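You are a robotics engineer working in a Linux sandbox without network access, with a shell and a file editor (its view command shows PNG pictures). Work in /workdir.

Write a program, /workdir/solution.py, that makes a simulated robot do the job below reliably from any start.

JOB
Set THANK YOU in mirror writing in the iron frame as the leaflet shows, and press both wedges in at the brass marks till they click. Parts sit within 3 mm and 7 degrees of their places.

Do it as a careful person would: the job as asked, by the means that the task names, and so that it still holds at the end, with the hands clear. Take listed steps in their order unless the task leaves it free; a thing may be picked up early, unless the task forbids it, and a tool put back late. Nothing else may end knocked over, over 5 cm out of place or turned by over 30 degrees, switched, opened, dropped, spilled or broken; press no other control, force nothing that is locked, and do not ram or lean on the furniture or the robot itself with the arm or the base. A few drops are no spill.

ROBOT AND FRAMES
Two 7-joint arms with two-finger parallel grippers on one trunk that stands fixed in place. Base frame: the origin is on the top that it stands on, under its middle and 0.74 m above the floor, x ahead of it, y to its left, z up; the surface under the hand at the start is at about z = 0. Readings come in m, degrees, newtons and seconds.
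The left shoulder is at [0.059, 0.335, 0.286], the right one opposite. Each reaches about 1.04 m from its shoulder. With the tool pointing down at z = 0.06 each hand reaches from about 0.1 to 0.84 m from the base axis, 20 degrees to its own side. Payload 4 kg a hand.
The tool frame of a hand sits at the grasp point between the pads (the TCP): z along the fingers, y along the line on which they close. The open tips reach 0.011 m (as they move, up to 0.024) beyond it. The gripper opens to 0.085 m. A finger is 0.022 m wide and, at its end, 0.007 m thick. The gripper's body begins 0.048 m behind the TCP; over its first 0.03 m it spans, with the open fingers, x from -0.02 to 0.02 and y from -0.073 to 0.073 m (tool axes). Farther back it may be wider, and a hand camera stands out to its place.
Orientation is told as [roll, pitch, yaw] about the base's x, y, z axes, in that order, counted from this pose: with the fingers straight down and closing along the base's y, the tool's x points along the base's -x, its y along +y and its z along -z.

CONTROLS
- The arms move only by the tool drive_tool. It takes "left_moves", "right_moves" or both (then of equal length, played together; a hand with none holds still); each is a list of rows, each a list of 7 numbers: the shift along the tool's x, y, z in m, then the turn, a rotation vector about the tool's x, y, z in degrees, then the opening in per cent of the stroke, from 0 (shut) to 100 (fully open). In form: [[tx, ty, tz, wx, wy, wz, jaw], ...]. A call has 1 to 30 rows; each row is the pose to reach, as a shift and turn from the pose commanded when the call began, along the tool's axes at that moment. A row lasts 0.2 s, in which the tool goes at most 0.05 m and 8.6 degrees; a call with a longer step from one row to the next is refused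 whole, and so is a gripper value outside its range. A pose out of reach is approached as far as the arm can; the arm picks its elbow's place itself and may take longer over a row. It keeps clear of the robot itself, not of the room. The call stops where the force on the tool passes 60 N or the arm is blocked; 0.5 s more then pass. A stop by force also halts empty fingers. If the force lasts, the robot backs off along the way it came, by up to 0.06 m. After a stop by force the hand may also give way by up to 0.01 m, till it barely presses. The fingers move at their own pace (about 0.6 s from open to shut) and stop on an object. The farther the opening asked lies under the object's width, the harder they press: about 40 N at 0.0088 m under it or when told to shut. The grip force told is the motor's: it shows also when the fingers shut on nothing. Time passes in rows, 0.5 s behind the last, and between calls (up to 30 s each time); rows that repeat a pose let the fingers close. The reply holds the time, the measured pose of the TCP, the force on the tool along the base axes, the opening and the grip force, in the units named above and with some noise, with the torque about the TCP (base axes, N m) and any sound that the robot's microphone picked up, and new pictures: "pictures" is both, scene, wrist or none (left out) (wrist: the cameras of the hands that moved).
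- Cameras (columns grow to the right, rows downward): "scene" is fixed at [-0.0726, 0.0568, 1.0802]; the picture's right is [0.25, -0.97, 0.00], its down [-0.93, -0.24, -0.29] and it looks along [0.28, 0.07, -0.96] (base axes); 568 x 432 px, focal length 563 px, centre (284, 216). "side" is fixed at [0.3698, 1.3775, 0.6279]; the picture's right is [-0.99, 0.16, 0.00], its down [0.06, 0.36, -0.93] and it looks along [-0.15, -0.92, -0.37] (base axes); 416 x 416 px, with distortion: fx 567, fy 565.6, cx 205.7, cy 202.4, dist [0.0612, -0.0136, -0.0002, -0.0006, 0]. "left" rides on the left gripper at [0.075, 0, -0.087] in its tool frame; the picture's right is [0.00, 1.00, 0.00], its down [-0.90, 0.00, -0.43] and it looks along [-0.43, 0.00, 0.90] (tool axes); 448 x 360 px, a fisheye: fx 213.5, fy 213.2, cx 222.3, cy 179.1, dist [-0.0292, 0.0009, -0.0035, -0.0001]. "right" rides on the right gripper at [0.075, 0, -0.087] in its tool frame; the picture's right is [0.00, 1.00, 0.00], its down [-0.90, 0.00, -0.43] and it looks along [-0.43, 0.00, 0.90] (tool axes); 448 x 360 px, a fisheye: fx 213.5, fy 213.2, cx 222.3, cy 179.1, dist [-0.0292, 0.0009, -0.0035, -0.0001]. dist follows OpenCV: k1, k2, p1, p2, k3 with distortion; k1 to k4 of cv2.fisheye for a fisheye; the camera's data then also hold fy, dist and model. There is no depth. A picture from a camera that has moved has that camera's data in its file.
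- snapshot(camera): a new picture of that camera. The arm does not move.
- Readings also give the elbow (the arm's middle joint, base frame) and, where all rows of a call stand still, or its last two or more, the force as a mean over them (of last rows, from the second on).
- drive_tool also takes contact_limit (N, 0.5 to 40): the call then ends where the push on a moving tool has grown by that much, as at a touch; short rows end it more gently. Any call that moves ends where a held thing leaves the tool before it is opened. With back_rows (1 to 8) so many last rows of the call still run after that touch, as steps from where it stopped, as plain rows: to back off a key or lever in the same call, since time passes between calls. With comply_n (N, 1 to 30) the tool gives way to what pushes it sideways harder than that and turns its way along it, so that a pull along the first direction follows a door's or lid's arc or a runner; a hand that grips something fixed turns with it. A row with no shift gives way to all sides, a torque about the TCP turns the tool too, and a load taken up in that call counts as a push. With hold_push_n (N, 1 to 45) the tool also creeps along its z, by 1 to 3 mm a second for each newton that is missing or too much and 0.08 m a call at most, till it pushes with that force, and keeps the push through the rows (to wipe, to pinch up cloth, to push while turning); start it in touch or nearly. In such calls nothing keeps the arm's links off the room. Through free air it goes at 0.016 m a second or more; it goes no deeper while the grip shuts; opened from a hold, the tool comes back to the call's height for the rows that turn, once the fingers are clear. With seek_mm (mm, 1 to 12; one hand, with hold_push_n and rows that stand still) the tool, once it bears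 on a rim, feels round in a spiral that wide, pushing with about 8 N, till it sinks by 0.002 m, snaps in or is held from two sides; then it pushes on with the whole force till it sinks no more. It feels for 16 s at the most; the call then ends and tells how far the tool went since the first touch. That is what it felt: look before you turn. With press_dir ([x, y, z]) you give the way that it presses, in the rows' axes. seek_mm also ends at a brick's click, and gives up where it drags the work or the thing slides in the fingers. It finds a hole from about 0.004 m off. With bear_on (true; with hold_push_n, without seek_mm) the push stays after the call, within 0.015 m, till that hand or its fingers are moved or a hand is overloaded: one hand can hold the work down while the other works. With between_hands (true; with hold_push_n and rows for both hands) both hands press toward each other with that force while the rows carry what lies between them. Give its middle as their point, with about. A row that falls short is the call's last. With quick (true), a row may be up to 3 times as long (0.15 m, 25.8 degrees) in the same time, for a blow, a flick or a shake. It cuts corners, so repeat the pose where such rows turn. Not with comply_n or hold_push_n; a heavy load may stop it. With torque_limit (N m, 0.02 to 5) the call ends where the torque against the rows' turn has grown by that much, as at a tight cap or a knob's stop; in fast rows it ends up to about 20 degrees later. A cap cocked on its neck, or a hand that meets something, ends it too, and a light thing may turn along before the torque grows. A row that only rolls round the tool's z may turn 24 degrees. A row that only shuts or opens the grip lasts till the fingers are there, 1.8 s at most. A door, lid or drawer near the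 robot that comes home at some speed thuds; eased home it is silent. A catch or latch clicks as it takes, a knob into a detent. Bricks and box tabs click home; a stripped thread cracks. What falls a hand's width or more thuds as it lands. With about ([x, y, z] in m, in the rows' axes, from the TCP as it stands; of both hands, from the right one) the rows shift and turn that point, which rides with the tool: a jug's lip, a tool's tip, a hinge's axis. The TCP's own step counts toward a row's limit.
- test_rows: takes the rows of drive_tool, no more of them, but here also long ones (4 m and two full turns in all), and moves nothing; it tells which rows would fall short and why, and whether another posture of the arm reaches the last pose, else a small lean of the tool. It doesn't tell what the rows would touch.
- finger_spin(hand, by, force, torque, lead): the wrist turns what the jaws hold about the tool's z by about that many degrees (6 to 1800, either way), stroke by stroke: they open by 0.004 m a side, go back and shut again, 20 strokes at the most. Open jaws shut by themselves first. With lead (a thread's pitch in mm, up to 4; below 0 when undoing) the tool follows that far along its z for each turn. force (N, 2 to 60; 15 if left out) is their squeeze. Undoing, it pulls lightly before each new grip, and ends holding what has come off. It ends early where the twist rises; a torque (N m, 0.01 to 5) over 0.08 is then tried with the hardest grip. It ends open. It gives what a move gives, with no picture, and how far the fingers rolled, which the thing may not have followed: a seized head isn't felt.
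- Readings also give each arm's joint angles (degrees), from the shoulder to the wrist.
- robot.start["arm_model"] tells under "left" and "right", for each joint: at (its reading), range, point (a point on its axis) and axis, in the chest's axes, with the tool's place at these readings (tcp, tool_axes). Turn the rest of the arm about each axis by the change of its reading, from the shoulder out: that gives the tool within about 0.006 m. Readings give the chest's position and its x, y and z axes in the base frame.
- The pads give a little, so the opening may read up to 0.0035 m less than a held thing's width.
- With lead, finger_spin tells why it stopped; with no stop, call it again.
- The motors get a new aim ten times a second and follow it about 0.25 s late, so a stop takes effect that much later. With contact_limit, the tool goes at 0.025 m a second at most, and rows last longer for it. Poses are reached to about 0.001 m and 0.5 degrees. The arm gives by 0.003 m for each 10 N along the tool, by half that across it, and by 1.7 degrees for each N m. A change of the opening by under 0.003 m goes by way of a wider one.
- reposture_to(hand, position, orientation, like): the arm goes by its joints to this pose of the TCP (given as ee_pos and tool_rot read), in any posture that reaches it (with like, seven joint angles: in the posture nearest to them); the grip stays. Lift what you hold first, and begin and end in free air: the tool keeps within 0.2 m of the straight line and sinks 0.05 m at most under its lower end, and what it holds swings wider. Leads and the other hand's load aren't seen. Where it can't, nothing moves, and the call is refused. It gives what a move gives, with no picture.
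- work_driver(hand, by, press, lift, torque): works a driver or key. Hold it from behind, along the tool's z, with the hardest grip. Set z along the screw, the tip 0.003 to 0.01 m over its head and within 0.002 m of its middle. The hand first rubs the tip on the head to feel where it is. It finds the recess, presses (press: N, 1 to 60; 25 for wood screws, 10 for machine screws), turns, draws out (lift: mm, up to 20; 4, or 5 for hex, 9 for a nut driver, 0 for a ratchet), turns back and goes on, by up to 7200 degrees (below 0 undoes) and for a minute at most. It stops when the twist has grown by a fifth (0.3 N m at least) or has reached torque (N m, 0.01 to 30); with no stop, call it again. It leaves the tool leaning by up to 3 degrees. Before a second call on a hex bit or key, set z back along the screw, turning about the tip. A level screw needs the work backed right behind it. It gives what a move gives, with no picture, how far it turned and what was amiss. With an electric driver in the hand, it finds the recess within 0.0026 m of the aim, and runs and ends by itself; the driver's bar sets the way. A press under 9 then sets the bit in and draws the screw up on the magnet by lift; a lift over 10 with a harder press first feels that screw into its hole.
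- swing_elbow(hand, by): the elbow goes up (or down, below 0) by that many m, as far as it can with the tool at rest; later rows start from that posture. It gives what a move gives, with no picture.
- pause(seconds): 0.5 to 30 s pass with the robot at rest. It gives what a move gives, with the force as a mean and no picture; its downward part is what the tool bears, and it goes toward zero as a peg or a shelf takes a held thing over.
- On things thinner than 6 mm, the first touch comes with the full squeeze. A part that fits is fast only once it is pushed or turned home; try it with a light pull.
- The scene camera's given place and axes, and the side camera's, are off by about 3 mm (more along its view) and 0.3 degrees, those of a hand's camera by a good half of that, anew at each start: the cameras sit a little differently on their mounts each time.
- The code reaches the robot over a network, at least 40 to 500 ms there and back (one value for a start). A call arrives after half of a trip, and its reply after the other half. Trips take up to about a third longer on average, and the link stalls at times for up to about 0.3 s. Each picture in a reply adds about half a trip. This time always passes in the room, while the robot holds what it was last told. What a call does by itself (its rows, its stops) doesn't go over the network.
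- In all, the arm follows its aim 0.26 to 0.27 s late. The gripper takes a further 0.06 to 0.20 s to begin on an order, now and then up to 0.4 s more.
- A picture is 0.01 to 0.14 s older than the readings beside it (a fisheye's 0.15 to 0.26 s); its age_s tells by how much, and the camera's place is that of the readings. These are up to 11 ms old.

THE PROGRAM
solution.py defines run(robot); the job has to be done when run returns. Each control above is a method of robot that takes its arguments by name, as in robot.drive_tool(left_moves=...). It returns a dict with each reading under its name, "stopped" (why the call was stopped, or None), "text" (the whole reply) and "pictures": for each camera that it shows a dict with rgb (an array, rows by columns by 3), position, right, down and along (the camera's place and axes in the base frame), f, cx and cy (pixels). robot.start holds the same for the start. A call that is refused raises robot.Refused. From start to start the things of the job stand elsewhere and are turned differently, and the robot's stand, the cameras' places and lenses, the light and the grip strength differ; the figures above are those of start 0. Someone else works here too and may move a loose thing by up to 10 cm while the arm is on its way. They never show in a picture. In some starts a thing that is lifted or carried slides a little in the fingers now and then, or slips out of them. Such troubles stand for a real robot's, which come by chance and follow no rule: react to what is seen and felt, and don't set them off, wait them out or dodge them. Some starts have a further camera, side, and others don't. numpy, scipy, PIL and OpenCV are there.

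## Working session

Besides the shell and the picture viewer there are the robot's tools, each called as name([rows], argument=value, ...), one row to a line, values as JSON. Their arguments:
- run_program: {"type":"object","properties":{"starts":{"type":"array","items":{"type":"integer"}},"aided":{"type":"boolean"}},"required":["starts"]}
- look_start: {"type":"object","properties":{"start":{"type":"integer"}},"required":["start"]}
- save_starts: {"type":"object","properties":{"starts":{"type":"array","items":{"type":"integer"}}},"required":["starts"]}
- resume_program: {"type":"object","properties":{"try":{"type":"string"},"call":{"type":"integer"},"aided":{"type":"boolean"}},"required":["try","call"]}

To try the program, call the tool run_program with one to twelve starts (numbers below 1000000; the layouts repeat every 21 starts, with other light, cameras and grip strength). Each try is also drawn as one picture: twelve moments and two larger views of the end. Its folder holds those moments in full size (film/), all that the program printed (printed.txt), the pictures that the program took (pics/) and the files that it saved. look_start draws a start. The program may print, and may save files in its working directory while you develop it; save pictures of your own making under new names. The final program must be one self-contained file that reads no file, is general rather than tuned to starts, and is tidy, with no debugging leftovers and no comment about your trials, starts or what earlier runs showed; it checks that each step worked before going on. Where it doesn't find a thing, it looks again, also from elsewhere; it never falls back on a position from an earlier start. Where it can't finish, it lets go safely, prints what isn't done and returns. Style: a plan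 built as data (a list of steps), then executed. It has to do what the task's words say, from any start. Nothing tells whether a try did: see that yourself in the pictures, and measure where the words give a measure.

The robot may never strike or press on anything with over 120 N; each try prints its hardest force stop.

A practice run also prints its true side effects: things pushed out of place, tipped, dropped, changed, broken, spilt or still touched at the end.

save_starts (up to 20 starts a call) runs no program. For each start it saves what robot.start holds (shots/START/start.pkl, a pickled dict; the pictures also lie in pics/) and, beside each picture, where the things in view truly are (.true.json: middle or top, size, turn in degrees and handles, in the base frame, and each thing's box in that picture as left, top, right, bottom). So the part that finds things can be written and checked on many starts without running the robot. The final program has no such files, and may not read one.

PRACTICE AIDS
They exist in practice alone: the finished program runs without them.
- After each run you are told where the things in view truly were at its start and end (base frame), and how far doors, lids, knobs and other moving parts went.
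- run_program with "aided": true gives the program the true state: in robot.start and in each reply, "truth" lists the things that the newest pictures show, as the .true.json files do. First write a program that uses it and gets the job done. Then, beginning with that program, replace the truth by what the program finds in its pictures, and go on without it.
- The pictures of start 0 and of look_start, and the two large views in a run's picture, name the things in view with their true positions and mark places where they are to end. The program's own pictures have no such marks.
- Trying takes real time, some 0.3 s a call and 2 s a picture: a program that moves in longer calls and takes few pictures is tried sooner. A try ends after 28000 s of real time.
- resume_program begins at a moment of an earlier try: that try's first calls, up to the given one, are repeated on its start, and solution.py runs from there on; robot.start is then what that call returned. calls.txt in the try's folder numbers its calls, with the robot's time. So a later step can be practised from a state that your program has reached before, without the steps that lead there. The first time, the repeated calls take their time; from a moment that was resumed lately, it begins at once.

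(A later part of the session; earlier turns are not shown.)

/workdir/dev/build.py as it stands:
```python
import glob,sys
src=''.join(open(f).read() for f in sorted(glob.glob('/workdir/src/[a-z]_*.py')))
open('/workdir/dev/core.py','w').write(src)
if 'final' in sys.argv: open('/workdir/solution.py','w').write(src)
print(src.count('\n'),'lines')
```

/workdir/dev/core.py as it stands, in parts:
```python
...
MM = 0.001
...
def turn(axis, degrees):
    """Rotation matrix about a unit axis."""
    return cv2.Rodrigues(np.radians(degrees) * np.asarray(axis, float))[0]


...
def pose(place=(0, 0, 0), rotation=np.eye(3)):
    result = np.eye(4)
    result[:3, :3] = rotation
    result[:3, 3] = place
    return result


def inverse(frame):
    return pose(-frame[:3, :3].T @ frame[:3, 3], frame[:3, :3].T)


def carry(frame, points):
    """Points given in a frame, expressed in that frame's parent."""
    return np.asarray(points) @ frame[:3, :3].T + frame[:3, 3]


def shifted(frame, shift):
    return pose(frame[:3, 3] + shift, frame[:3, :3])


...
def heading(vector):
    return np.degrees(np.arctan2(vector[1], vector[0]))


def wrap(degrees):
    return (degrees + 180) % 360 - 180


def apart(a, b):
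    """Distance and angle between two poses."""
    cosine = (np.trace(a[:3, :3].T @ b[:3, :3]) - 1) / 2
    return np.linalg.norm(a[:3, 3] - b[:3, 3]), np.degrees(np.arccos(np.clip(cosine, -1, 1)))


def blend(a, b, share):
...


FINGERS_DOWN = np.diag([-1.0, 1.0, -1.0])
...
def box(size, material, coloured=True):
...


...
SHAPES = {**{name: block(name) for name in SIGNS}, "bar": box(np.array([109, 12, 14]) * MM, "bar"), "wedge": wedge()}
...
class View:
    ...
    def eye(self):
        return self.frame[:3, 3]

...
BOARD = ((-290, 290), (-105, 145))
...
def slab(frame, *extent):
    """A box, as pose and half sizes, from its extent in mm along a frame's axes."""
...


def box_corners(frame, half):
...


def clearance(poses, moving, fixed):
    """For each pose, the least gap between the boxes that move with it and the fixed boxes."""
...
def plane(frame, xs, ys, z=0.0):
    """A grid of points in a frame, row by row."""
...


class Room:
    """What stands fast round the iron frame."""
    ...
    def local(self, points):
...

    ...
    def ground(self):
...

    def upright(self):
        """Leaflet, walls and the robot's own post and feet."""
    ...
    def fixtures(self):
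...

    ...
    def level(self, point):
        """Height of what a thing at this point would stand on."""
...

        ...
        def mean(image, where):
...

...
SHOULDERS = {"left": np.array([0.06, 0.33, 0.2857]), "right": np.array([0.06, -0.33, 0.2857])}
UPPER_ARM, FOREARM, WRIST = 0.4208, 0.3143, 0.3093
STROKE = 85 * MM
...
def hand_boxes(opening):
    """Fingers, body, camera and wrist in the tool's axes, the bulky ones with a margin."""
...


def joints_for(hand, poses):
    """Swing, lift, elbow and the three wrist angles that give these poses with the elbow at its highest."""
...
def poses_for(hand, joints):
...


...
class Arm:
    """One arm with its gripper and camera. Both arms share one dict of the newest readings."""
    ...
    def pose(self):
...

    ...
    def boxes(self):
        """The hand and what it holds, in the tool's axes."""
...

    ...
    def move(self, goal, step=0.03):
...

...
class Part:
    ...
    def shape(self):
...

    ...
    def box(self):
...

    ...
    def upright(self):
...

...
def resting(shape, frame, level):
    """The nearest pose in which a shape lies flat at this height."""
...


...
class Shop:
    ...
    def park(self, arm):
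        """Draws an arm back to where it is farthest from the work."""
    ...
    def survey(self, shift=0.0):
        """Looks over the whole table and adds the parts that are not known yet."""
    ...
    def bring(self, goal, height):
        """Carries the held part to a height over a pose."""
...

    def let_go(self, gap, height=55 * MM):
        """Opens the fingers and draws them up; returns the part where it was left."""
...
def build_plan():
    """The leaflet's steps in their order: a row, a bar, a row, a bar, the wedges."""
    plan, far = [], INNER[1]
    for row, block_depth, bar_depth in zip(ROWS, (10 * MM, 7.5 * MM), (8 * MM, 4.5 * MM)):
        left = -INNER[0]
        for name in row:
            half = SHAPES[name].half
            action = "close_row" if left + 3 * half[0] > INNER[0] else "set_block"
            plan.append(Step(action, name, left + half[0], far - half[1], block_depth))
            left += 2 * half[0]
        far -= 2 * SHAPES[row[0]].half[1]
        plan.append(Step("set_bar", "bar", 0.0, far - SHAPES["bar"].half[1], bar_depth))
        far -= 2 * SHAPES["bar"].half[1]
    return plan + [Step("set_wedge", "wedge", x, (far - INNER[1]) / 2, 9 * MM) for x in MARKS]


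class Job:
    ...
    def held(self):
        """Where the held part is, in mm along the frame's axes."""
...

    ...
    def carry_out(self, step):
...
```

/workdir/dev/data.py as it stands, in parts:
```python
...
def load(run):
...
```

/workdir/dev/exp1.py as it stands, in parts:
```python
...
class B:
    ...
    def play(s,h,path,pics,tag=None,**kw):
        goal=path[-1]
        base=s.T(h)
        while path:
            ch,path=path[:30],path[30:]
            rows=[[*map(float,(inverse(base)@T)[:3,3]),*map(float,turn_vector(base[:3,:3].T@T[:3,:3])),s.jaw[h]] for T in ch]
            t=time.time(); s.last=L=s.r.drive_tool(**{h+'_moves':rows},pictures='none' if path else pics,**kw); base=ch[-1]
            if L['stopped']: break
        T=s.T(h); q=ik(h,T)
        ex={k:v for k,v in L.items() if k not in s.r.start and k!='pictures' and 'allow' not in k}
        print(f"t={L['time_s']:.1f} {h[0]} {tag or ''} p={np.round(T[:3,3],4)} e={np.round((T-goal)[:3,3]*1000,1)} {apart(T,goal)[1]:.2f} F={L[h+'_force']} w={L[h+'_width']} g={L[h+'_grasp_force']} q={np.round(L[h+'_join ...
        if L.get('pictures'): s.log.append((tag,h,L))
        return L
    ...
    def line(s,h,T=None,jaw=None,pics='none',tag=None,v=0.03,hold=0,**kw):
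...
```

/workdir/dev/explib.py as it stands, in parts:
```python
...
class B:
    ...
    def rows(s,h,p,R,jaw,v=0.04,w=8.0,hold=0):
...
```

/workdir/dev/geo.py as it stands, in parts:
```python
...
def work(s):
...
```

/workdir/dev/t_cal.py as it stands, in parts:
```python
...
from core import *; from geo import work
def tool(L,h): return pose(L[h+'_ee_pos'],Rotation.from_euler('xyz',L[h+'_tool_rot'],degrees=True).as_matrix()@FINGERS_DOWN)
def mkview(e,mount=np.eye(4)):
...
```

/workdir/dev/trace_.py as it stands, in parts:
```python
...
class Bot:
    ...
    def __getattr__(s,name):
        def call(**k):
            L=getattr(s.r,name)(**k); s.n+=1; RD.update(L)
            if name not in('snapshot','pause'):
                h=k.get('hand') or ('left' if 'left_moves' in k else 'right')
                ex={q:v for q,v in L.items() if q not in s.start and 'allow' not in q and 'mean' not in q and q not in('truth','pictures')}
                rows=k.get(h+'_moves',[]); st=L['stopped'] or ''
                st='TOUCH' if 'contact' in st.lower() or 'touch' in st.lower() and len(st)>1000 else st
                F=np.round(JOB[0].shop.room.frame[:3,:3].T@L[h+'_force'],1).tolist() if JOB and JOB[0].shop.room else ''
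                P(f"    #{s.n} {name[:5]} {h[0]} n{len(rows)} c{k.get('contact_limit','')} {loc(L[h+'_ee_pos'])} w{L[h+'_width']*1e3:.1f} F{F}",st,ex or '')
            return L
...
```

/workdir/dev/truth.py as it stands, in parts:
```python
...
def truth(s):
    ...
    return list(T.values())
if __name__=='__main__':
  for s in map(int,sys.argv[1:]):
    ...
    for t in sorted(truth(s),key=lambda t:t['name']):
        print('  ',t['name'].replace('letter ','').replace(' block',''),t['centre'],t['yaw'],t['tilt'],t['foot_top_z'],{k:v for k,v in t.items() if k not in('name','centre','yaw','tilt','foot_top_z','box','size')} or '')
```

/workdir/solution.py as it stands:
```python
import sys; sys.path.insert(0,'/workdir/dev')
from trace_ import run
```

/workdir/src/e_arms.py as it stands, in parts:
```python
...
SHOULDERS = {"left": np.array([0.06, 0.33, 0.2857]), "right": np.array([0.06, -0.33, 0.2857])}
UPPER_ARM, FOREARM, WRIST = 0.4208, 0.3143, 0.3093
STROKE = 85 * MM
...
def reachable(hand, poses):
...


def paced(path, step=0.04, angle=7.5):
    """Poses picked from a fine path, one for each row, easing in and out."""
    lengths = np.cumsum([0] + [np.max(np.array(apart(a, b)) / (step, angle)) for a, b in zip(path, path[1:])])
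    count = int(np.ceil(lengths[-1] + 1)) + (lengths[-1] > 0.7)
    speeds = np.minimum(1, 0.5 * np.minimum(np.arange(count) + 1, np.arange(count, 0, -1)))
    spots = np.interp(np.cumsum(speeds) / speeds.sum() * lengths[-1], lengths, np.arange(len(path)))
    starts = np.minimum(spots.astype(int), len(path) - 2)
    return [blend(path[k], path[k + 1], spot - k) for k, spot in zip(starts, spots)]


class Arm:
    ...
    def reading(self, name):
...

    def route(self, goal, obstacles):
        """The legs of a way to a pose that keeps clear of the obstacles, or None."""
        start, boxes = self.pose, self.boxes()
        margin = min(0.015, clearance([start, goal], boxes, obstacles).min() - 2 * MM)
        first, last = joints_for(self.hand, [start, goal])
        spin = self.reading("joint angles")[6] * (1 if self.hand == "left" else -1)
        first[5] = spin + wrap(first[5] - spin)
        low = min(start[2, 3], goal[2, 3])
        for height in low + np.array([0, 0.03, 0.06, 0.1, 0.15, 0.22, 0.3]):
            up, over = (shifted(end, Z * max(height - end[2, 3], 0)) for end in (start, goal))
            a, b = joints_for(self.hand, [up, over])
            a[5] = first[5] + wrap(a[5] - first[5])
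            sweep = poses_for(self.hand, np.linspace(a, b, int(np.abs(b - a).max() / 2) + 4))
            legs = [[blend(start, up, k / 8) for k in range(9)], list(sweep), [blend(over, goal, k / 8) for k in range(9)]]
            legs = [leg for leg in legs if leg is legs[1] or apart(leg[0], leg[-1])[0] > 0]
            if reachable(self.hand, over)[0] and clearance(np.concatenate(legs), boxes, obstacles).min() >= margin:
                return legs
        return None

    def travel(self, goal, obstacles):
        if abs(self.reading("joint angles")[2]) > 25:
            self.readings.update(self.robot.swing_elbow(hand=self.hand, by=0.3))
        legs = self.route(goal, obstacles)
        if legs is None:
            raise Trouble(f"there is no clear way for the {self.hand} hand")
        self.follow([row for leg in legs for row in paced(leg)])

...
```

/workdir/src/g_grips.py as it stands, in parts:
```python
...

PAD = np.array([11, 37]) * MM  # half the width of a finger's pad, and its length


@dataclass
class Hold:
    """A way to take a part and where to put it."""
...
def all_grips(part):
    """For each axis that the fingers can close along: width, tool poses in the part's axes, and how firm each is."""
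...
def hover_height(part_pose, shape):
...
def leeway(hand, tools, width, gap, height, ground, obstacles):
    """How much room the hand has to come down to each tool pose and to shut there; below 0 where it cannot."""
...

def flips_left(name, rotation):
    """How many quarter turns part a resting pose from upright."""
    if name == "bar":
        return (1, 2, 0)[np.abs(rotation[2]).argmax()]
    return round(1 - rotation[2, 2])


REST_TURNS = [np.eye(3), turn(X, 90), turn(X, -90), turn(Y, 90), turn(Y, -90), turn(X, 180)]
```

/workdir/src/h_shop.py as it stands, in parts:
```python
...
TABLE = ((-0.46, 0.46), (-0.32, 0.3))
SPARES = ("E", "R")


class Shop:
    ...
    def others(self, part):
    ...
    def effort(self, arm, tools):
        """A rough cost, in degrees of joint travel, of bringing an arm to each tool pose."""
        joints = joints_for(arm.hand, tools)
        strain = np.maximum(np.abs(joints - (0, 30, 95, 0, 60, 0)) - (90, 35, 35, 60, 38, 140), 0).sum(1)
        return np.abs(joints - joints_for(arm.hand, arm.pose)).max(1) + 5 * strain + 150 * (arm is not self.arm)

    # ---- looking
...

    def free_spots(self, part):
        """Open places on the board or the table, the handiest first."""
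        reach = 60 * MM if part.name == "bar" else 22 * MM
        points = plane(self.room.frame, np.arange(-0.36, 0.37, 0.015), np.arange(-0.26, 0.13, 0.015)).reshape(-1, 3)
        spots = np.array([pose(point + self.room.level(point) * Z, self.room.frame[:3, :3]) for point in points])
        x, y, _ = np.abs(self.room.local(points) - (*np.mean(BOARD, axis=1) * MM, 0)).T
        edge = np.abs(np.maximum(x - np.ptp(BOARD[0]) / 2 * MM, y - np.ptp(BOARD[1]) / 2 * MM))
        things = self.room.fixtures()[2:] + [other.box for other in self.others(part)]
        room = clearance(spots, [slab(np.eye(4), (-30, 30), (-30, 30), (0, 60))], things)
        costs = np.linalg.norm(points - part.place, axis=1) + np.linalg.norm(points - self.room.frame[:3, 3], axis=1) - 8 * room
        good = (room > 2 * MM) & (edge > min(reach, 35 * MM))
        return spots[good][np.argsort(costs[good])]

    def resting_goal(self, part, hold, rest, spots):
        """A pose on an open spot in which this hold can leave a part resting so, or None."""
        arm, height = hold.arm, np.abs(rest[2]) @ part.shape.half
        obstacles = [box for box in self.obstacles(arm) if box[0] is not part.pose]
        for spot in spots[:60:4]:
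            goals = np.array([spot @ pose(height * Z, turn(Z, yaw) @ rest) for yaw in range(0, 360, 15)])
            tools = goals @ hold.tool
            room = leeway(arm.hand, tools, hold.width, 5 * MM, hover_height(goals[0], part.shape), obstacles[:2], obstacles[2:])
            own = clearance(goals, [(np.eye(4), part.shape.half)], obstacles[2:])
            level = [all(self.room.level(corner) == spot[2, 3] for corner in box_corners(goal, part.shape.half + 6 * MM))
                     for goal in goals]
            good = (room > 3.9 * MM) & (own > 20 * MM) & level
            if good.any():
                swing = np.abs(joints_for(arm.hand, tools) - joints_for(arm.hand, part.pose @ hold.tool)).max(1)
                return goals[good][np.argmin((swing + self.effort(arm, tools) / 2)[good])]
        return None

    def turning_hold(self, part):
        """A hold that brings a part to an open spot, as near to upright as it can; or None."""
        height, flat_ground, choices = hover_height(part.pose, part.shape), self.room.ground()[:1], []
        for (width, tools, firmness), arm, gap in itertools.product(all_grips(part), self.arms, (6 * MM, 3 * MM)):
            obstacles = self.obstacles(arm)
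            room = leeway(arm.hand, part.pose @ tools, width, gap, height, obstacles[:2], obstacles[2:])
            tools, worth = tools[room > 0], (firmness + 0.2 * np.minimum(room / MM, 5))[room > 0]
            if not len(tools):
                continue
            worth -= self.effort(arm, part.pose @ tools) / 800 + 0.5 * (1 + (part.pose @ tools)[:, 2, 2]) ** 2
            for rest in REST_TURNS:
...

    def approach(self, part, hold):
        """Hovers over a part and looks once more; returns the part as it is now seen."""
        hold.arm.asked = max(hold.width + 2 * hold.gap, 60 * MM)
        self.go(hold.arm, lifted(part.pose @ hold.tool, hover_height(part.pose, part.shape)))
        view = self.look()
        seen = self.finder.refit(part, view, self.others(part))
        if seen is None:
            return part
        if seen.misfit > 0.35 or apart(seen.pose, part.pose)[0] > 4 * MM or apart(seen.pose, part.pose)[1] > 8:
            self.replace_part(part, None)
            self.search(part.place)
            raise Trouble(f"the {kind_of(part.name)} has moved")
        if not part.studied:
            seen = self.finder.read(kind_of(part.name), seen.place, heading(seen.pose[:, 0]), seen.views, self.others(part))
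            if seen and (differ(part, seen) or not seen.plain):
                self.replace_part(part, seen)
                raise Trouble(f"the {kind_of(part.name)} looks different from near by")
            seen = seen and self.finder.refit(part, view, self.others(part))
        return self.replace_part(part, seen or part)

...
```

```bash
cd /workdir && cat > dev/dry.py <<'E'
"""kinematic dry run: true places stand in for the pictures; tests the planning only"""
import sys,time,pickle,traceback,os; sys.path.insert(0,'/workdir/dev'); os.chdir('/workdir')
import core as C
from core import *
from truth import truth
from geo import work
def nm(t):
    n=t['name']; return n[7].upper() if n.startswith('letter') else 'heart' if 'heart' in n else 'bar' if 'bar' in n else 'wedge' if 'wedge' in n else None
def true_parts(s,room,rng):
    out=[]; T={}
    for q in (s,s+21,s-21):
        if 0<=q<=25 and q==s:
            for t in truth(q):
                if nm(t): T[nm(t),round(t['centre'][0],2),round(t['centre'][1],2)]=t
    for t in T.values():
        n=nm(t); S=SHAPES[n]; c=np.array(t['centre'],float); h=t['foot_top_z'][1]-t['foot_top_z'][0]; R=turn(Z,t['yaw'])
        if t['tilt']>=87:
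            ax=np.argmin(np.abs(2*S.half[:2]-h)); R=R@turn(Y if ax==0 else X,rng.choice([-90,90]))
            out.append(Part(n,resting(S,pose(c,R),room.level(c)),.1,True,1))
        elif t['tilt']>2:
            best=None
            for a in range(0,360,5):
              for yaw in (range(0,360,5) if t['tilt']>45 else [t['yaw']]):
                Q=turn(turn(Z,a)@X,t['tilt'])@turn(Z,yaw); F=pose(c,Q)
                gaps=np.sort([clearance(F,[(np.eye(4),S.half)],[o])[0] for o in room.ground()])
                e=abs(2*np.abs(Q[2])@S.half-h)+np.abs(gaps).sum()+1e-4*abs(wrap(heading(Q[:,0])-t['yaw']))
                if best is None or e<best[0]: best=e,F
            out.append(Part(n,best[1],.1,False,1))
        else: out.append(Part(n,resting(S,pose(c,R),room.level(c)),.1,True,1))
    return out
class Fake:
    class Refused(Exception): pass
    def __init__(s,start):
        s.start=start; s.R={k:v for k,v in start.items()}; s.t=0; s.job=None; s.bumps=[]
    def joints(s,h,T):
        j=joints_for(h,T)[0]; sg=1 if h=='left' else -1
        s.R[h+'_joint angles']=[0,j[1],0,j[2],0,j[4],sg*j[5]]
        s.R[h+'_elbow']=SHOULDERS[h]+UPPER_ARM*Rotation.from_euler('ZY',j[:2],degrees=True).apply(Z)
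    def drive_tool(s,contact_limit=None,**k):
        h='left' if 'left_moves' in k else 'right'; rows=k[h+'_moves']; shop=s.job.shop; arm=shop.arms[h=='right']; T0=arm.pose; prev=T0; stop=None
        assert 1<=len(rows)<=30
        for r in rows:
            T=T0@pose(r[:3],Rotation.from_rotvec(r[3:6],degrees=True).as_matrix()); d,a=apart(prev,T)
            assert d<=.05 and a<=8.6,(d,a)
            if contact_limit and arm.load and clearance(T,[(arm.grip,arm.load.shape.half)],shop.room.ground())[0]<0: stop='touch'; break
            if not contact_limit and not s.setting:
                world=shop.room.fixtures()+[p.box for p in s.parts if p is not s.held]
                g=clearance(T,arm.boxes(),world)[0]
                if g<-1.5*MM and arm.width>4*MM and len(rows)>1: s.bumps.append((round(s.t),round(g*1e3,1)))
            prev=T; s.t+=.2
        s.t+=.8
        s.R[h+'_ee_pos']=prev[:3,3]; s.R[h+'_tool_rot']=Rotation.from_matrix(prev[:3,:3]@FINGERS_DOWN).as_euler('xyz',degrees=True); s.joints(h,prev)
        w=rows[-1][6]/100*STROKE
        if w<1e-3 and s.held is None and not s.setting:
            near=min(s.parts,key=lambda p:np.linalg.norm(p.place-carry(prev,(0,0,.024))))
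            if np.linalg.norm(near.place-carry(prev,(0,0,.024)))<.03: s.held=near; s.rel=inverse(prev)@near.pose
        if s.held is not None:
            s.held.pose=prev@s.rel
            if w<1e-3: w=2*np.abs(s.rel[1,:3])@s.held.shape.half
            else:
                p=s.held; p.pose=resting(p.shape,p.pose,shop.room.level(p.place)); p.flat=True; s.held=None
        s.R[h+'_width']=w; s.R['stopped']=stop
        return dict(s.R)
    def swing_elbow(s,hand,by): s.joints(hand,s.job.shop.arms[hand=='right'].pose); return dict(s.R)
def dry(st,seed=0,verbose=False):
    start=pickle.load(open(f'shots/{st}/start.pkl','rb')); F=Fake(start); F.held=None; F.setting=False
    job=F.job=Job(F); shop=job.shop; o,U,V=work(st); shop.room=room=Room(pose(o,np.column_stack([U,V,Z])))
    L=[t for t in truth(st) if 'leaflet' in t['name']][0]
    room.leaflet=pose(np.array([*L['centre'][:2],0]),turn(Z,L['yaw']))@pose((0,-.098,0)); room.leaflet_doubt=0
    F.parts=true_parts(st,room,np.random.default_rng(seed)); log=[]; flips=[]
    def say(*a):
        log.append(' '.join(map(str,a)))
        if verbose: print(*a)
    C.print=say
    class Fi:
        def read(s,kind,place,yaw,views,known,thorough=False):
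            p=min(F.parts,key=lambda p:np.linalg.norm(p.place-place)); return replace(p,pose=p.pose.copy())
        def refit(s,part,view,known): return replace(part,misfit=.1)
        def discover(s,views,known,area): return [replace(p,pose=p.pose.copy()) for p in F.parts if all(np.linalg.norm(p.place-k.place)>.008 for k in known)]
    shop.finder=Fi()
    class Vw:
        def __init__(s,arm): s.eye=carry(arm.pose,arm.lens)
    def look(self): F.t+=1; return Vw(self)
    Arm.look=look; room.hide_leaflet=lambda v:None; room.locate_leaflet=lambda v:True; shop.check_grip=lambda *a:None
    shop.calibrate=lambda arm:(room.frame,[])
    pd=shop.put_down
    def put(goal,*a):
        r=pd(goal,*a); flips.append(shop.parts[-1].name); 
        if verbose: print('  put',shop.parts[-1].name,np.round(room.local(goal[:3,3]),3),'tilt',round(shop.parts[-1].tilt))
        if len(flips)>24: raise RuntimeError('loop '+' '.join(flips))
        return r
    shop.put_down=put
    def setter(step,goal):
        shop.bring(goal,40*MM); arm=shop.arm; F.setting=True
        arm.move(goal@inverse(arm.grip)); g=clearance(arm.pose,hand_boxes(arm.width+4*MM),room.fixtures())[0]
        if g<0: say('tight',step,round(g*1e3,1))
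        part=shop.let_go(2*MM); F.setting=False; return part
    for a in ('set_block','close_row','set_bar','set_wedge'): setattr(job,a,setter)
    t=time.time(); ok=True
    try:
        shop.park(min(shop.arms,key=lambda arm:np.linalg.norm(arm.pose[:3,3]-SHOULDERS[arm.hand]))); shop.survey()
        for step in build_plan():
            if not job.carry_out(step): ok=False; break
        shop.park(shop.arm)
    except Exception as e: ok=False; log.append(traceback.format_exc()[-(900 if verbose else 200):])
    print(st,'OK ' if ok else 'BAD',len(F.parts),f'sim {F.t:.0f} cpu {time.time()-t:.0f}','flips',' '.join(flips),'bumps',F.bumps[:4],*['\n     '+l for l in dict.fromkeys(log)][:5],flush=True)
    return job,F
if __name__=='__main__':
    a=[x for x in sys.argv[1:] if x.isdigit()]
    for st in (map(int,a) if a else range(21)): dry(st,int(os.environ.get('SEED',0)),'v' in sys.argv)
E
python dev/build.py && timeout 550 python dev/dry.py 0 v
```

```text
1767 lines
set block (K at -44, 30 mm): there is no clear way for the right hand
0 BAD 14 sim 60 cpu 2 flips  bumps [] 
     set block (K at -44, 30 mm): there is no clear way for the right hand 
     ir/dev/core.py", line 1753, in carry_out
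    self.recover()
    ~~~~~~~~~~~~^^
  File "/workdir/dev/core.py", line 1741, in recover
    shop.put_down(goal)
    ~~~~~~~~~~~~~^^^^^^
  File "/workdir/dev/dry.py", line 88, in put
    r=pd(goal,*a); flips.append(shop.parts[-1].name);
  File "/workdir/dev/core.py", line 1512, in put_down
    self.bring(goal, 45 * MM)
    ~~~~~~~~~~^^^^^^^^^^^^^^^
  File "/workdir/dev/core.py", line 1495, in bring
    self.go(self.arm, shifted(goal @ inverse(self.arm.grip), height * Z))
    ~~~~~~~^^^^^^^^^^^^^^^^^^^^^^^^^^^^^^^^^^^^^^^^^^^^^^^^^^^^^^^^^^^^^^
  File "/workdir/dev/core.py", line 1228, in go
    arm.travel(goal, self.obstacles(arm))
    ~~~~~~~~~~^^^^^^^^^^^^^^^^^^^^^^^^^^^
  File "/workdir/dev/core.py", line 807, in travel
    raise Trouble(f"there is no clear way for the {self.hand} hand")
core.Trouble: there is no clear way for the right hand
```

```bash
cd /workdir && cat > /tmp/d.py <<'E'
import sys; sys.path.insert(0,'/workdir/dev')
from dry import *
r=Arm.route
def route(s,goal,obs):
    x=r(s,goal,obs)
    if x is None:
        print('fail',s.pose[:3,3],goal[:3,3],joints_for(s.hand,[s.pose,goal]).round(),s.load and s.load.name,s.grip, clearance([s.pose,goal],s.boxes(),obs))
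    return x
Arm.route=route
dry(0,0,False)
E
python /tmp/d.py 2>&1 | head -30
```

```text
fail [0.11314528 0.16596817 0.0920965 ] [0.3277    0.1494    0.0908965] [[ 84.  39.  93.   0.  48. 142.]
 [ 61.  45.  82.   0.  54. -29.]] K [[-1.         0.         0.         0.0035   ]
 [ 0.         1.         0.         0.       ]
 [ 0.         0.        -1.         0.0255965]
 [ 0.         0.         0.         1.       ]] [0.01053724 0.0288    ]
fail [0.11314528 0.16596817 0.1       ] [0.09552513 0.15647487 0.0820965 ] [[ 84.  38.  93.  -0.  49. 142.]
 [ 86.  39.  96.   0.  45. 131.]] K [[-1.         0.         0.         0.0035   ]
 [ 0.         1.         0.         0.       ]
 [ 0.         0.        -1.         0.0255965]
 [ 0.         0.         0.         1.       ]] [0.0096677 0.0149035]
0 BAD 14 sim 60 cpu 1 flips  bumps [] 
     set block (K at -44, 30 mm): there is no clear way for the right hand 
     ^^^^^^^^^^^^^^^^^^^^^^^^
  File "/workdir/dev/core.py", line 807, in travel
    raise Trouble(f"there is no clear way for the {self.hand} hand")
core.Trouble: there is no clear way for the right hand
```

```bash
cd /workdir && cat > /tmp/d.py <<'E'
import sys; sys.path.insert(0,'/workdir/dev')
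from dry import *
r=Arm.route
def route(s,goal,obs):
    x=r(s,goal,obs)
    if x is None:
        print('fail',s.pose[:3,3],goal[:3,3],s.robot.job.shop.arms[0].pose[:3,3])
        a,b=joints_for(s.hand,[s.pose,goal]); P=poses_for(s.hand,np.linspace(a,b,20))
        for k,o in enumerate(obs):
            c=clearance(P,s.boxes(),[o])
            if c.min()<.015: print(k,o[0][:3,3].round(3),o[1].round(3),(c*1e3).round())
    return x
Arm.route=route
dry(0,0,False)
E
python /tmp/d.py 2>&1 | head -30
```

```text
fail [0.11314528 0.16596817 0.0920965 ] [0.3277    0.1494    0.0908965] [0.06 0.56 0.26]
48 [0.06  0.303 0.494] [0.07  0.055 0.26 ] [11.  8.  8.  9. 11. 13. 16. 18. 22. 30. 30. 30. 30. 30. 30. 30. 30. 30.
 30. 30.]
fail [0.11314528 0.16596817 0.1       ] [0.09552513 0.15647487 0.0820965 ] [0.06 0.56 0.26]
48 [0.06  0.303 0.494] [0.07  0.055 0.26 ] [10.  9.  8.  8.  7.  6.  7.  7.  8.  8.  9. 10. 10. 11. 11. 12. 13. 13.
 14. 15.]
0 BAD 14 sim 60 cpu 2 flips  bumps [] 
     set block (K at -44, 30 mm): there is no clear way for the right hand 
     ^^^^^^^^^^^^^^^^^^^^^^^^
  File "/workdir/dev/core.py", line 807, in travel
    raise Trouble(f"there is no clear way for the {self.hand} hand")
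core.Trouble: there is no clear way for the right hand
```

```bash
cd /workdir && python - <<'E'
import re
p='src/e_arms.py'; s=open(p).read()
a=s.index('    def route(self'); b=s.index('    def travel(self')
s=s[:a]+'''    def route(self, goal, obstacles):
        """The legs of a way to a pose (up, across and down) that keeps clear of the obstacles, or None."""
        start, boxes = self.pose, self.boxes()
        spin = self.reading("joint angles")[6] * (1 if self.hand == "left" else -1)
        ends = np.minimum(clearance([start, goal], boxes, obstacles) - 2 * MM, 5 * MM)
        choices = []
        for height in min(start[2, 3], goal[2, 3]) + np.array([0, 0.03, 0.06, 0.1, 0.15, 0.22, 0.3]):
            up, over = (shifted(end, Z * max(height - end[2, 3], 0)) for end in (start, goal))
            first, last = joints_for(self.hand, [up, over])
            first[5] = spin + wrap(first[5] - spin)
            across = list(poses_for(self.hand, np.linspace(first, last, int(np.abs(last - first).max() / 2) + 4)))
            legs = [[blend(start, up, k / 8) for k in range(9)], across, [blend(over, goal, k / 8) for k in range(9)]]
            rising, room, sinking = (clearance(leg, boxes, obstacles).min() for leg in legs)
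            if reachable(self.hand, over)[0] and rising >= ends[0] and sinking >= ends[1] and room >= ends.min():
                choices.append((room - height / 50, [leg for leg in legs if leg is across or leg[0][2, 3] != leg[-1][2, 3]]))
                if room > 15 * MM:
                    break
        return max(choices, key=lambda choice: choice[0], default=(0, None))[1]

'''+s[b:]
open(p,'w').write(s)
E
python dev/build.py && timeout 550 python dev/dry.py 0 v
```

```text
1767 lines
  put N [-0.015 -0.14   0.012] tilt 0
  put H [-0.18   0.025  0.02 ] tilt 0
set block (H at 23, 30 mm): there is no clear way for the right hand
set block (H at 23, 30 mm): there is no clear way for the right hand
set block (H at 23, 30 mm): there is no clear way for the right hand
set block (H at 23, 30 mm): there is no clear way for the right hand
set block (H at 23, 30 mm): there is no clear way for the right hand
set block (H at 23, 30 mm): there is no clear way for the right hand
set block (H at 23, 30 mm): there is no clear way for the right hand
set block (H at 23, 30 mm): there is no clear way for the right hand
0 BAD 14 sim 207 cpu 7 flips N H bumps [] 
     set block (H at 23, 30 mm): there is no clear way for the right hand
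```

```bash
cd /workdir && cat > /tmp/d.py <<'E'
import sys; sys.path.insert(0,'/workdir/dev')
from dry import *
r=Arm.route; n=[0]
def route(s,goal,obs):
    x=r(s,goal,obs)
    if x is None and n[0]<1:
        n[0]+=1
        print('fail',s.hand,s.pose[:3,3],goal[:3,3],s.robot.job.shop.arms[0].pose[:3,3],joints_for(s.hand,[s.pose,goal]).round(),s.load and s.load.name,clearance([s.pose,goal],s.boxes(),obs))
        for h in (0,.03,.1):
          a,b=joints_for(s.hand,[shifted(s.pose,h*Z),shifted(goal,h*Z)]); P=poses_for(s.hand,np.linspace(a,b,20))
          for k,o in enumerate(obs):
            c=clearance(P,s.boxes(),[o])
            if c.min()<.015: print(h,k,o[0][:3,3].round(3),o[1].round(3),(c*1e3).round())
    return x
Arm.route=route
dry(int(sys.argv[1]),0,False)
E
python /tmp/d.py 0 2>&1 | head -30
```

```text
fail right [0.30022042 0.2758482  0.09108639] [0.32603109 0.29075    0.1010965 ] [0.06 0.56 0.26] [[  89.   54.  101. -105.   50.  152.]
 [  67.   62.   42.    0.   76.   37.]] None [0.0200021 0.03     ]
0 16 [0.06  0.33  0.175] [0.048 0.02  0.175] [30. 30. 30. 30. 30. 30. 19. 14. 10.  7.  6. 20. 30. 30. 30. 30. 30. 30.
 30. 30.]
0 18 [0.06  0.33  0.175] [0.048 0.02  0.175] [30. 30. 30. 30. 21. 12.  6.  1.  5. 19. 30. 30. 30. 30. 30. 30. 30. 30.
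 30. 30.]
0 19 [0.06  0.33  0.175] [0.048 0.02  0.175] [30. 30. 30. 30. 21. 12.  6.  1. -1.  2.  5. 21. 30. 30. 30. 30. 30. 30.
 30. 30.]
0 49 [0.06  0.303 0.494] [0.07  0.055 0.26 ] [ 27.  23.  17.   9.  -1. -14. -28. -33. -36. -28. -15.  -2.  12.  26.
  30.  30.  30.  30.  30.  30.]
0.03 16 [0.06  0.33  0.175] [0.048 0.02  0.175] [30. 30. 30. 30. 30. 30. 21. 13.  8.  4.  6. 21. 30. 30. 30. 30. 30. 30.
 30. 30.]
0.03 18 [0.06  0.33  0.175] [0.048 0.02  0.175] [30. 30. 30. 30. 21. 11.  5. -1.  6. 20. 30. 30. 30. 30. 30. 30. 30. 30.
 30. 30.]
0.03 19 [0.06  0.33  0.175] [0.048 0.02  0.175] [30. 30. 30. 30. 21. 11.  5. -1. -3. -0.  7. 22. 30. 30. 30. 30. 30. 30.
 30. 30.]
0.03 49 [0.06  0.303 0.494] [0.07  0.055 0.26 ] [ 23.  19.  13.   4.  -7. -19. -34. -38. -41. -28. -15.  -1.  13.  26.
  30.  30.  30.  30.  30.  30.]
0.1 16 [0.06  0.33  0.175] [0.048 0.02  0.175] [30. 30. 30. 30. 30. 30. 28. 20. 14. 30. 30. 30. 30. 30. 30. 30. 30. 30.
 30. 30.]
0.1 18 [0.06  0.33  0.175] [0.048 0.02  0.175] [30. 30. 30. 30. 25. 15.  6. 15. 30. 30. 30. 30. 30. 30. 30. 30. 30. 30.
 30. 30.]
0.1 19 [0.06  0.33  0.175] [0.048 0.02  0.175] [30. 30. 30. 30. 25. 15.  6.  9. 17. 29. 30. 30. 30. 30. 30. 30. 30. 30.
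 30. 30.]
0.1 49 [0.06  0.303 0.494] [0.07  0.055 0.26 ] [ 15.   9.   2.  -8. -20. -34. -47. -52. -41. -27. -14.   0.  14.  28.
  30.  30.  30.  30.  30.  30.]
0 BAD 14 sim 207 cpu 7 flips N H bumps [] 
     set block (H at 23, 30 mm): there is no clear way for the right hand
```

```bash
cd /workdir && python - <<'E'
p='src/e_arms.py'; s=open(p).read()
a=s.index('    def route(self'); b=s.index('    def travel(self')
s=s[:a]+'''    def crossings(self, start, goal):
        """Two ways between poses: with the joints turning evenly, and the same with the TCP on a straight line."""
        spin = self.reading("joint angles")[6] * SIDES[self.hand]
        first, last = joints_for(self.hand, [start, goal])
        first[5] = spin + wrap(first[5] - spin)
        even = poses_for(self.hand, np.linspace(first, last, int(np.abs(last - first).max() / 2) + 4))
        straight = even.copy()
        straight[:, :3, 3] = np.linspace(start[:3, 3], goal[:3, 3], len(even))
        smooth_enough = np.abs(np.diff(joints_for(self.hand, straight), axis=0)).max() < 6
        return [straight, even] if smooth_enough and reachable(self.hand, straight[1:]).all() else [even]

    def route(self, goal, obstacles):
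        """The legs of a way to a pose (up, across and down) that keeps clear of the obstacles, or None."""
        start, boxes, choices = self.pose, self.boxes(), []
        ends = np.minimum(clearance([start, goal], boxes, obstacles) - 2 * MM, 5 * MM)
        for height in min(start[2, 3], goal[2, 3]) + np.array([0, 0.03, 0.06, 0.1, 0.15, 0.22, 0.3]):
            up, over = (shifted(end, Z * max(height - end[2, 3], 0)) for end in (start, goal))
            rising, sinking = ([blend(a, b, k / 8) for k in range(9)] for a, b in ((start, up), (over, goal)))
            if not reachable(self.hand, over)[0] or any(
                    clearance(leg, boxes, obstacles).min() < least for leg, least in zip((rising, sinking), ends)):
                break
            for across in self.crossings(up, over):
                room = clearance(across, boxes, obstacles).min()
                legs = [rising] * int(height > start[2, 3]) + [across] + [sinking] * int(height > goal[2, 3])
                if room > 15 * MM:
                    return legs
                if room > ends.min():
                    choices.append((room - height / 50, legs))
        return max(choices, key=lambda choice: choice[0], default=(0, None))[1]

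'''+s[b:]
s=s.replace('''UPPER_ARM, FOREARM''','''SIDES = {"left": 1, "right": -1}
UPPER_ARM, FOREARM''',1)
open(p,'w').write(s)

p='src/g_grips.py'; s=open(p).read()
a=s.index('def flips_left')
s=s[:a]+'''def flips_left(name, rotation):
    """How many quarter turns part a resting pose from upright."""
    if name == "bar":
        return (1, 2, 0)[np.abs(rotation[2]).argmax()]
    return round(1 - rotation[2, 2])


def slant(tools):
    """A cost for tool poses whose fingers do not point down."""
    return 0.5 * (1 + tools[:, 2, 2]) ** 2


def standing(shape, rest):
    """The pose of a shape that rests so at the origin."""
    return pose(np.abs(rest[2]) @ shape.half * Z, rest)


def clear_of_table(tools, width):
    """Which of these tool poses have level fingers and the hand over a table at height 0."""
    good = (np.abs(tools[:, 2, 1]) < 0.1) & (tools[:, 2, 2] < -0.45)
    good[good] = clearance(tools[good], hand_boxes(width), [slab(np.eye(4), (-900, 900), (-900, 900), (-200, 0))]) > 1.5 * MM
    return good


def next_grips(name, rest):
    """Widths and tool poses of the best grips by which a part that rests so can be turned nearer to upright."""
    part, choices = Part(name, standing(SHAPES[name], rest)), []
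    better = [standing(part.shape, other) for other in REST_TURNS if flips_left(name, other) < flips_left(name, rest)]
    for (width, tools, firmness), end in itertools.product(all_grips(part), better):
        good = clear_of_table(part.pose @ tools, width + 12 * MM) & clear_of_table(end @ tools, width + 12 * MM)
        scores = firmness - slant(part.pose @ tools) - slant(end @ tools)
        choices += [(scores[k], width, tools[k]) for k in np.flatnonzero(good)]
    return [choice[1:] for choice in sorted(choices, key=lambda choice: -choice[0])[:4]]
'''
s=s.replace('''PAD = np.array([11, 37]) * MM  # half the width of a finger's pad, and its length
''','''PAD = np.array([11, 37]) * MM  # half the width of a finger's pad, and its length
REST_TURNS = [np.eye(3), turn(X, 90), turn(X, -90), turn(Y, 90), turn(Y, -90), turn(X, 180)]
''')
open(p,'w').write(s)

p='src/h_shop.py'; s=open(p).read()
s=s.replace('SPARES = ("E", "R")\n','')
s=s.replace('''        joints = joints_for(arm.hand, tools)
        strain = np.maximum(np.abs(joints - (0, 30, 95, 0, 60, 0)) - (90, 35, 35, 60, 38, 140), 0).sum(1)
        return np.abs(joints - joints_for(arm.hand, arm.pose)).max(1) + 5 * strain + 150 * (arm is not self.arm)
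''','''        travel = np.abs(joints_for(arm.hand, tools) - joints_for(arm.hand, arm.pose)).max(1)
        return travel + 5 * strain(arm.hand, tools) + 150 * (arm is not self.arm)
''')
a=s.index('    def free_spots'); b=s.index('    def approach')
s=s[:a]+'''    def free_spots(self, part):
        """Open places on the board or the table, the handiest first."""
        points = plane(self.room.frame, np.arange(-0.36, 0.37, 0.015), np.arange(-0.26, 0.09, 0.015)).reshape(-1, 3)
        spots = np.array([pose(point + self.room.level(point) * Z, self.room.frame[:3, :3]) for point in points])
        x, y, _ = np.abs(self.room.local(points) - (*np.mean(BOARD, axis=1) * MM, 0)).T
        edge = np.abs(np.maximum(x - np.ptp(BOARD[0]) / 2 * MM, y - np.ptp(BOARD[1]) / 2 * MM))
        things = self.room.fixtures()[2:] + [other.box for other in self.others(part)]
        room = clearance(spots, [slab(np.eye(4), (-30, 30), (-30, 30), (0, 60))], things)
        costs = np.linalg.norm(points - part.place, axis=1) + np.linalg.norm(points - self.room.frame[:3, 3], axis=1) - 8 * room
        costs[(room < 2 * MM) | (edge < 28 * MM)] = np.inf
        chosen = []
        while len(chosen) < 20 and costs.min() < np.inf:
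            chosen.append(spots[costs.argmin()])
            costs[np.linalg.norm(points - points[costs.argmin()], axis=1) < 40 * MM] = np.inf
        return chosen

    def resting_goal(self, part, hold, rest, spots):
        """A pose on an open spot in which this hold can leave a part resting so, fit to be taken on from; or None."""
        arm, onward, choices = hold.arm, next_grips(part.name, rest), []
        obstacles = [box for box in self.obstacles(arm) if box[0] is not part.pose]
        for rank, spot in enumerate(spots):
            goals = np.array([spot @ standing(part.shape, turn(Z, yaw) @ rest) for yaw in range(0, 360, 15)])
            height = hover_height(goals[0], part.shape)

            def cost(width, tools):
                room = leeway(arm.hand, tools, width, 6 * MM, height, obstacles[:2], obstacles[2:])
                return np.where(room > 3.9 * MM, 3 * strain(arm.hand, tools), np.inf)

            tools = goals @ hold.tool
            costs = cost(hold.width, tools)
            costs[clearance(goals, [(np.eye(4), part.shape.half)], obstacles[2:]) < 20 * MM] = np.inf
            costs[[any(self.room.level(corner) != spot[2, 3] for corner in box_corners(goal, part.shape.half + 6 * MM))
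                   for goal in goals]] = np.inf
            if onward and costs.min() < np.inf:
                costs += np.min([cost(width, goals @ tool) for width, tool in onward], axis=0)
            costs += np.abs(joints_for(arm.hand, tools) - joints_for(arm.hand, part.pose @ hold.tool)).max(1) + 10 * rank
            choices += [(costs.min(), goals[costs.argmin()])] * int(costs.min() < np.inf)
            if len(choices) == 3:
                break
        return min(choices, key=lambda choice: choice[0], default=(0, None))[1]

    def turning_hold(self, part):
        """A hold that brings a part to an open spot, as near to upright as it can; or None."""
        height, choices = hover_height(part.pose, part.shape), []
        for (width, tools, firmness), arm, gap in itertools.product(all_grips(part), self.arms, (6 * MM, 3 * MM)):
            obstacles = self.obstacles(arm)
            room = leeway(arm.hand, part.pose @ tools, width, gap, height, obstacles[:2], obstacles[2:])
            tools, worth = tools[room > 0], (firmness + 0.2 * np.minimum(room / MM, 5))[room > 0]
            if not len(tools):
                continue
            worth -= self.effort(arm, part.pose @ tools) / 800 + slant(part.pose @ tools)
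            for rest in REST_TURNS:
                ends = standing(part.shape, rest) @ tools
                scores = worth - slant(ends) - flips_left(part.name, rest)
                choices += [(scores[k], Hold(arm, tools[k], width, gap), rest)
                            for k in sorted(np.flatnonzero(clear_of_table(ends, width + 12 * MM)), key=lambda k: -scores[k])[:4]]
        spots = self.free_spots(part)
        for _, hold, rest in sorted(choices, key=lambda choice: -choice[0])[:30]:
            hold.goal = self.resting_goal(part, hold, rest, spots)
            if hold.goal is not None:
                return hold
        return None

'''+s[b:]
open(p,'w').write(s)
p='src/e_arms.py'; s=open(p).read()
s=s.replace('''def paced(''','''def strain(hand, poses):
    """By how many degrees the joints are out of their easy range in each pose."""
    easy = (14 * SIDES[hand], 30, 95, 0, 60, 0)
    return np.maximum(np.abs(joints_for(hand, poses) - easy) - (80, 35, 35, 60, 38, 140), 0).sum(1)


def paced(''')
open(p,'w').write(s)
E
python dev/build.py && (timeout 570 python dev/dry.py 0 1 2 3 4 5 6 7 8 9 10 > /tmp/a.txt & timeout 570 python dev/dry.py 11 12 13 14 15 16 17 18 19 20 >/tmp/b.txt; wait; cat /tmp/a.txt /tmp/b.txt)
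```

```text
1818 lines
0 BAD 14 sim 90 cpu 6 flips  bumps [] 
     set block (N at -22, 30 mm): there is no clear way for the right hand 
     ^^^^^^^^^^^^^^^^^^^^^^^^
  File "/workdir/dev/core.py", line 825, in travel
    raise Trouble(f"there is no clear way for the {self.hand} hand")
core.Trouble: there is no clear way for the right hand

1 OK  15 sim 540 cpu 21 flips T U U heart heart bumps []
2 BAD 15 sim 6 cpu 0 flips  bumps [] 
     ^^^^^^^^^^^^^^^^^^^^^^^^
  File "/workdir/dev/core.py", line 825, in travel
    raise Trouble(f"there is no clear way for the {self.hand} hand")
core.Trouble: there is no clear way for the right hand

3 BAD 15 sim 657 cpu 42 flips A A A A A A A A A A A A A A A A A A A A A A A A A bumps [] 
     set block (A at 0, 30 mm): the A does not come upright 
        if len(flips)>24: raise RuntimeError('loop '+' '.join(flips))
                      ^^^^^^^^^^^^^^^^^^^^^^^^^^^^^^^^^^^^^^^^^^^
RuntimeError: loop A A A A A A A A A A A A A A A A A A A A A A A A A

4 BAD 15 sim 533 cpu 34 flips H T U U U U U U U U bumps [] 
     set block (U at -23, -7 mm): there is no clear way for the left hand
5 BAD 14 sim 604 cpu 71 flips N N N N N N N N N N N N N N N N N N N N N N N N N bumps [] 
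     set block (N at -22, 30 mm): the N does not come upright 
        if len(flips)>24: raise RuntimeError('loop '+' '.join(flips))
                      ^^^^^^^^^^^^^^^^^^^^^^^^^^^^^^^^^^^^^^^^^^^
RuntimeError: loop N N N N N N N N N N N N N N N N N N N N N N N N N

11 BAD 14 sim 127 cpu 7 flips K bumps [] 
     set block (N at -22, 30 mm): there is no clear way for the left hand 
     ^^^^^^^^^^^^^^^^^^^^^^^^^
  File "/workdir/dev/core.py", line 825, in travel
    raise Trouble(f"there is no clear way for the {self.hand} hand")
core.Trouble: there is no clear way for the left hand

12 BAD 15 sim 575 cpu 66 flips K K K K K K K K K K K K K K K K K K K K K K K K K bumps [] 
     set block (K at -44, 30 mm): the K does not come upright 
        if len(flips)>24: raise RuntimeError('loop '+' '.join(flips))
                      ^^^^^^^^^^^^^^^^^^^^^^^^^^^^^^^^^^^^^^^^^^^
RuntimeError: loop K K K K K K K K K K K K K K K K K K K K K K K K K

13 OK  14 sim 535 cpu 16 flips U O Y bar wedge bumps []
14 OK  15 sim 435 cpu 7 flips bar Y bumps []
15 BAD 15 sim 589 cpu 45 flips K K K K K K K K K K K K K K K K K K K K K K K K K bumps [] 
     set block (K at -44, 30 mm): the K does not come upright 
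        if len(flips)>24: raise RuntimeError('loop '+' '.join(flips))
                      ^^^^^^^^^^^^^^^^^^^^^^^^^^^^^^^^^^^^^^^^^^^
RuntimeError: loop K K K K K K K K K K K K K K K K K K K K K K K K K

16 OK  15 sim 489 cpu 10 flips N heart heart bar bumps []
17 OK  14 sim 479 cpu 8 flips U O wedge bumps []
18 OK  15 sim 504 cpu 15 flips K H H bar bumps []
19 BAD 14 sim 604 cpu 50 flips N N N N N N N N N N N N N N N N N N N N N N N N N bumps [] 
     set block (N at -22, 30 mm): the N does not come upright 
        if len(flips)>24: raise RuntimeError('loop '+' '.join(flips))
                      ^^^^^^^^^^^^^^^^^^^^^^^^^^^^^^^^^^^^^^^^^^^
RuntimeError: loop N N N N N N N N N N N N N N N N N N N N N N N N N

20 BAD 15 sim 736 cpu 58 flips T heart heart heart heart heart heart heart heart heart heart heart heart heart heart heart heart heart heart heart heart heart heart heart heart bumps [] 
     set block (heart at -44, -7 mm): the heart does not come upright 
     ^^^^^^^^^^^^^^^^^^^^^^^^^^^^^^^^^^
RuntimeError: loop T heart heart heart heart heart heart heart heart heart heart heart heart heart heart heart heart heart heart heart heart heart heart heart heart
Traceback (most recent call last):
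  File "/workdir/dev/dry.py", line 110, in <module>
    for st in (map(int,a) if a else range(21)): dry(st,int(os.environ.get('SEED',0)),'v' in sys.argv)
                                                ~~~^^^^^^^^^^^^^^^^^^^^^^^^^^^^^^^^^^^^^^^^^^^^^^^^^^
  File "/workdir/dev/dry.py", line 68, in dry
    L=[t for t in truth(st) if 'leaflet' in t['name']][0]
      ~~~~~~~~~~~~~~~~~~~~~~~~~~~~~~~~~~~~~~~~~~~~~~~~^^^
IndexError: list index out of range
```

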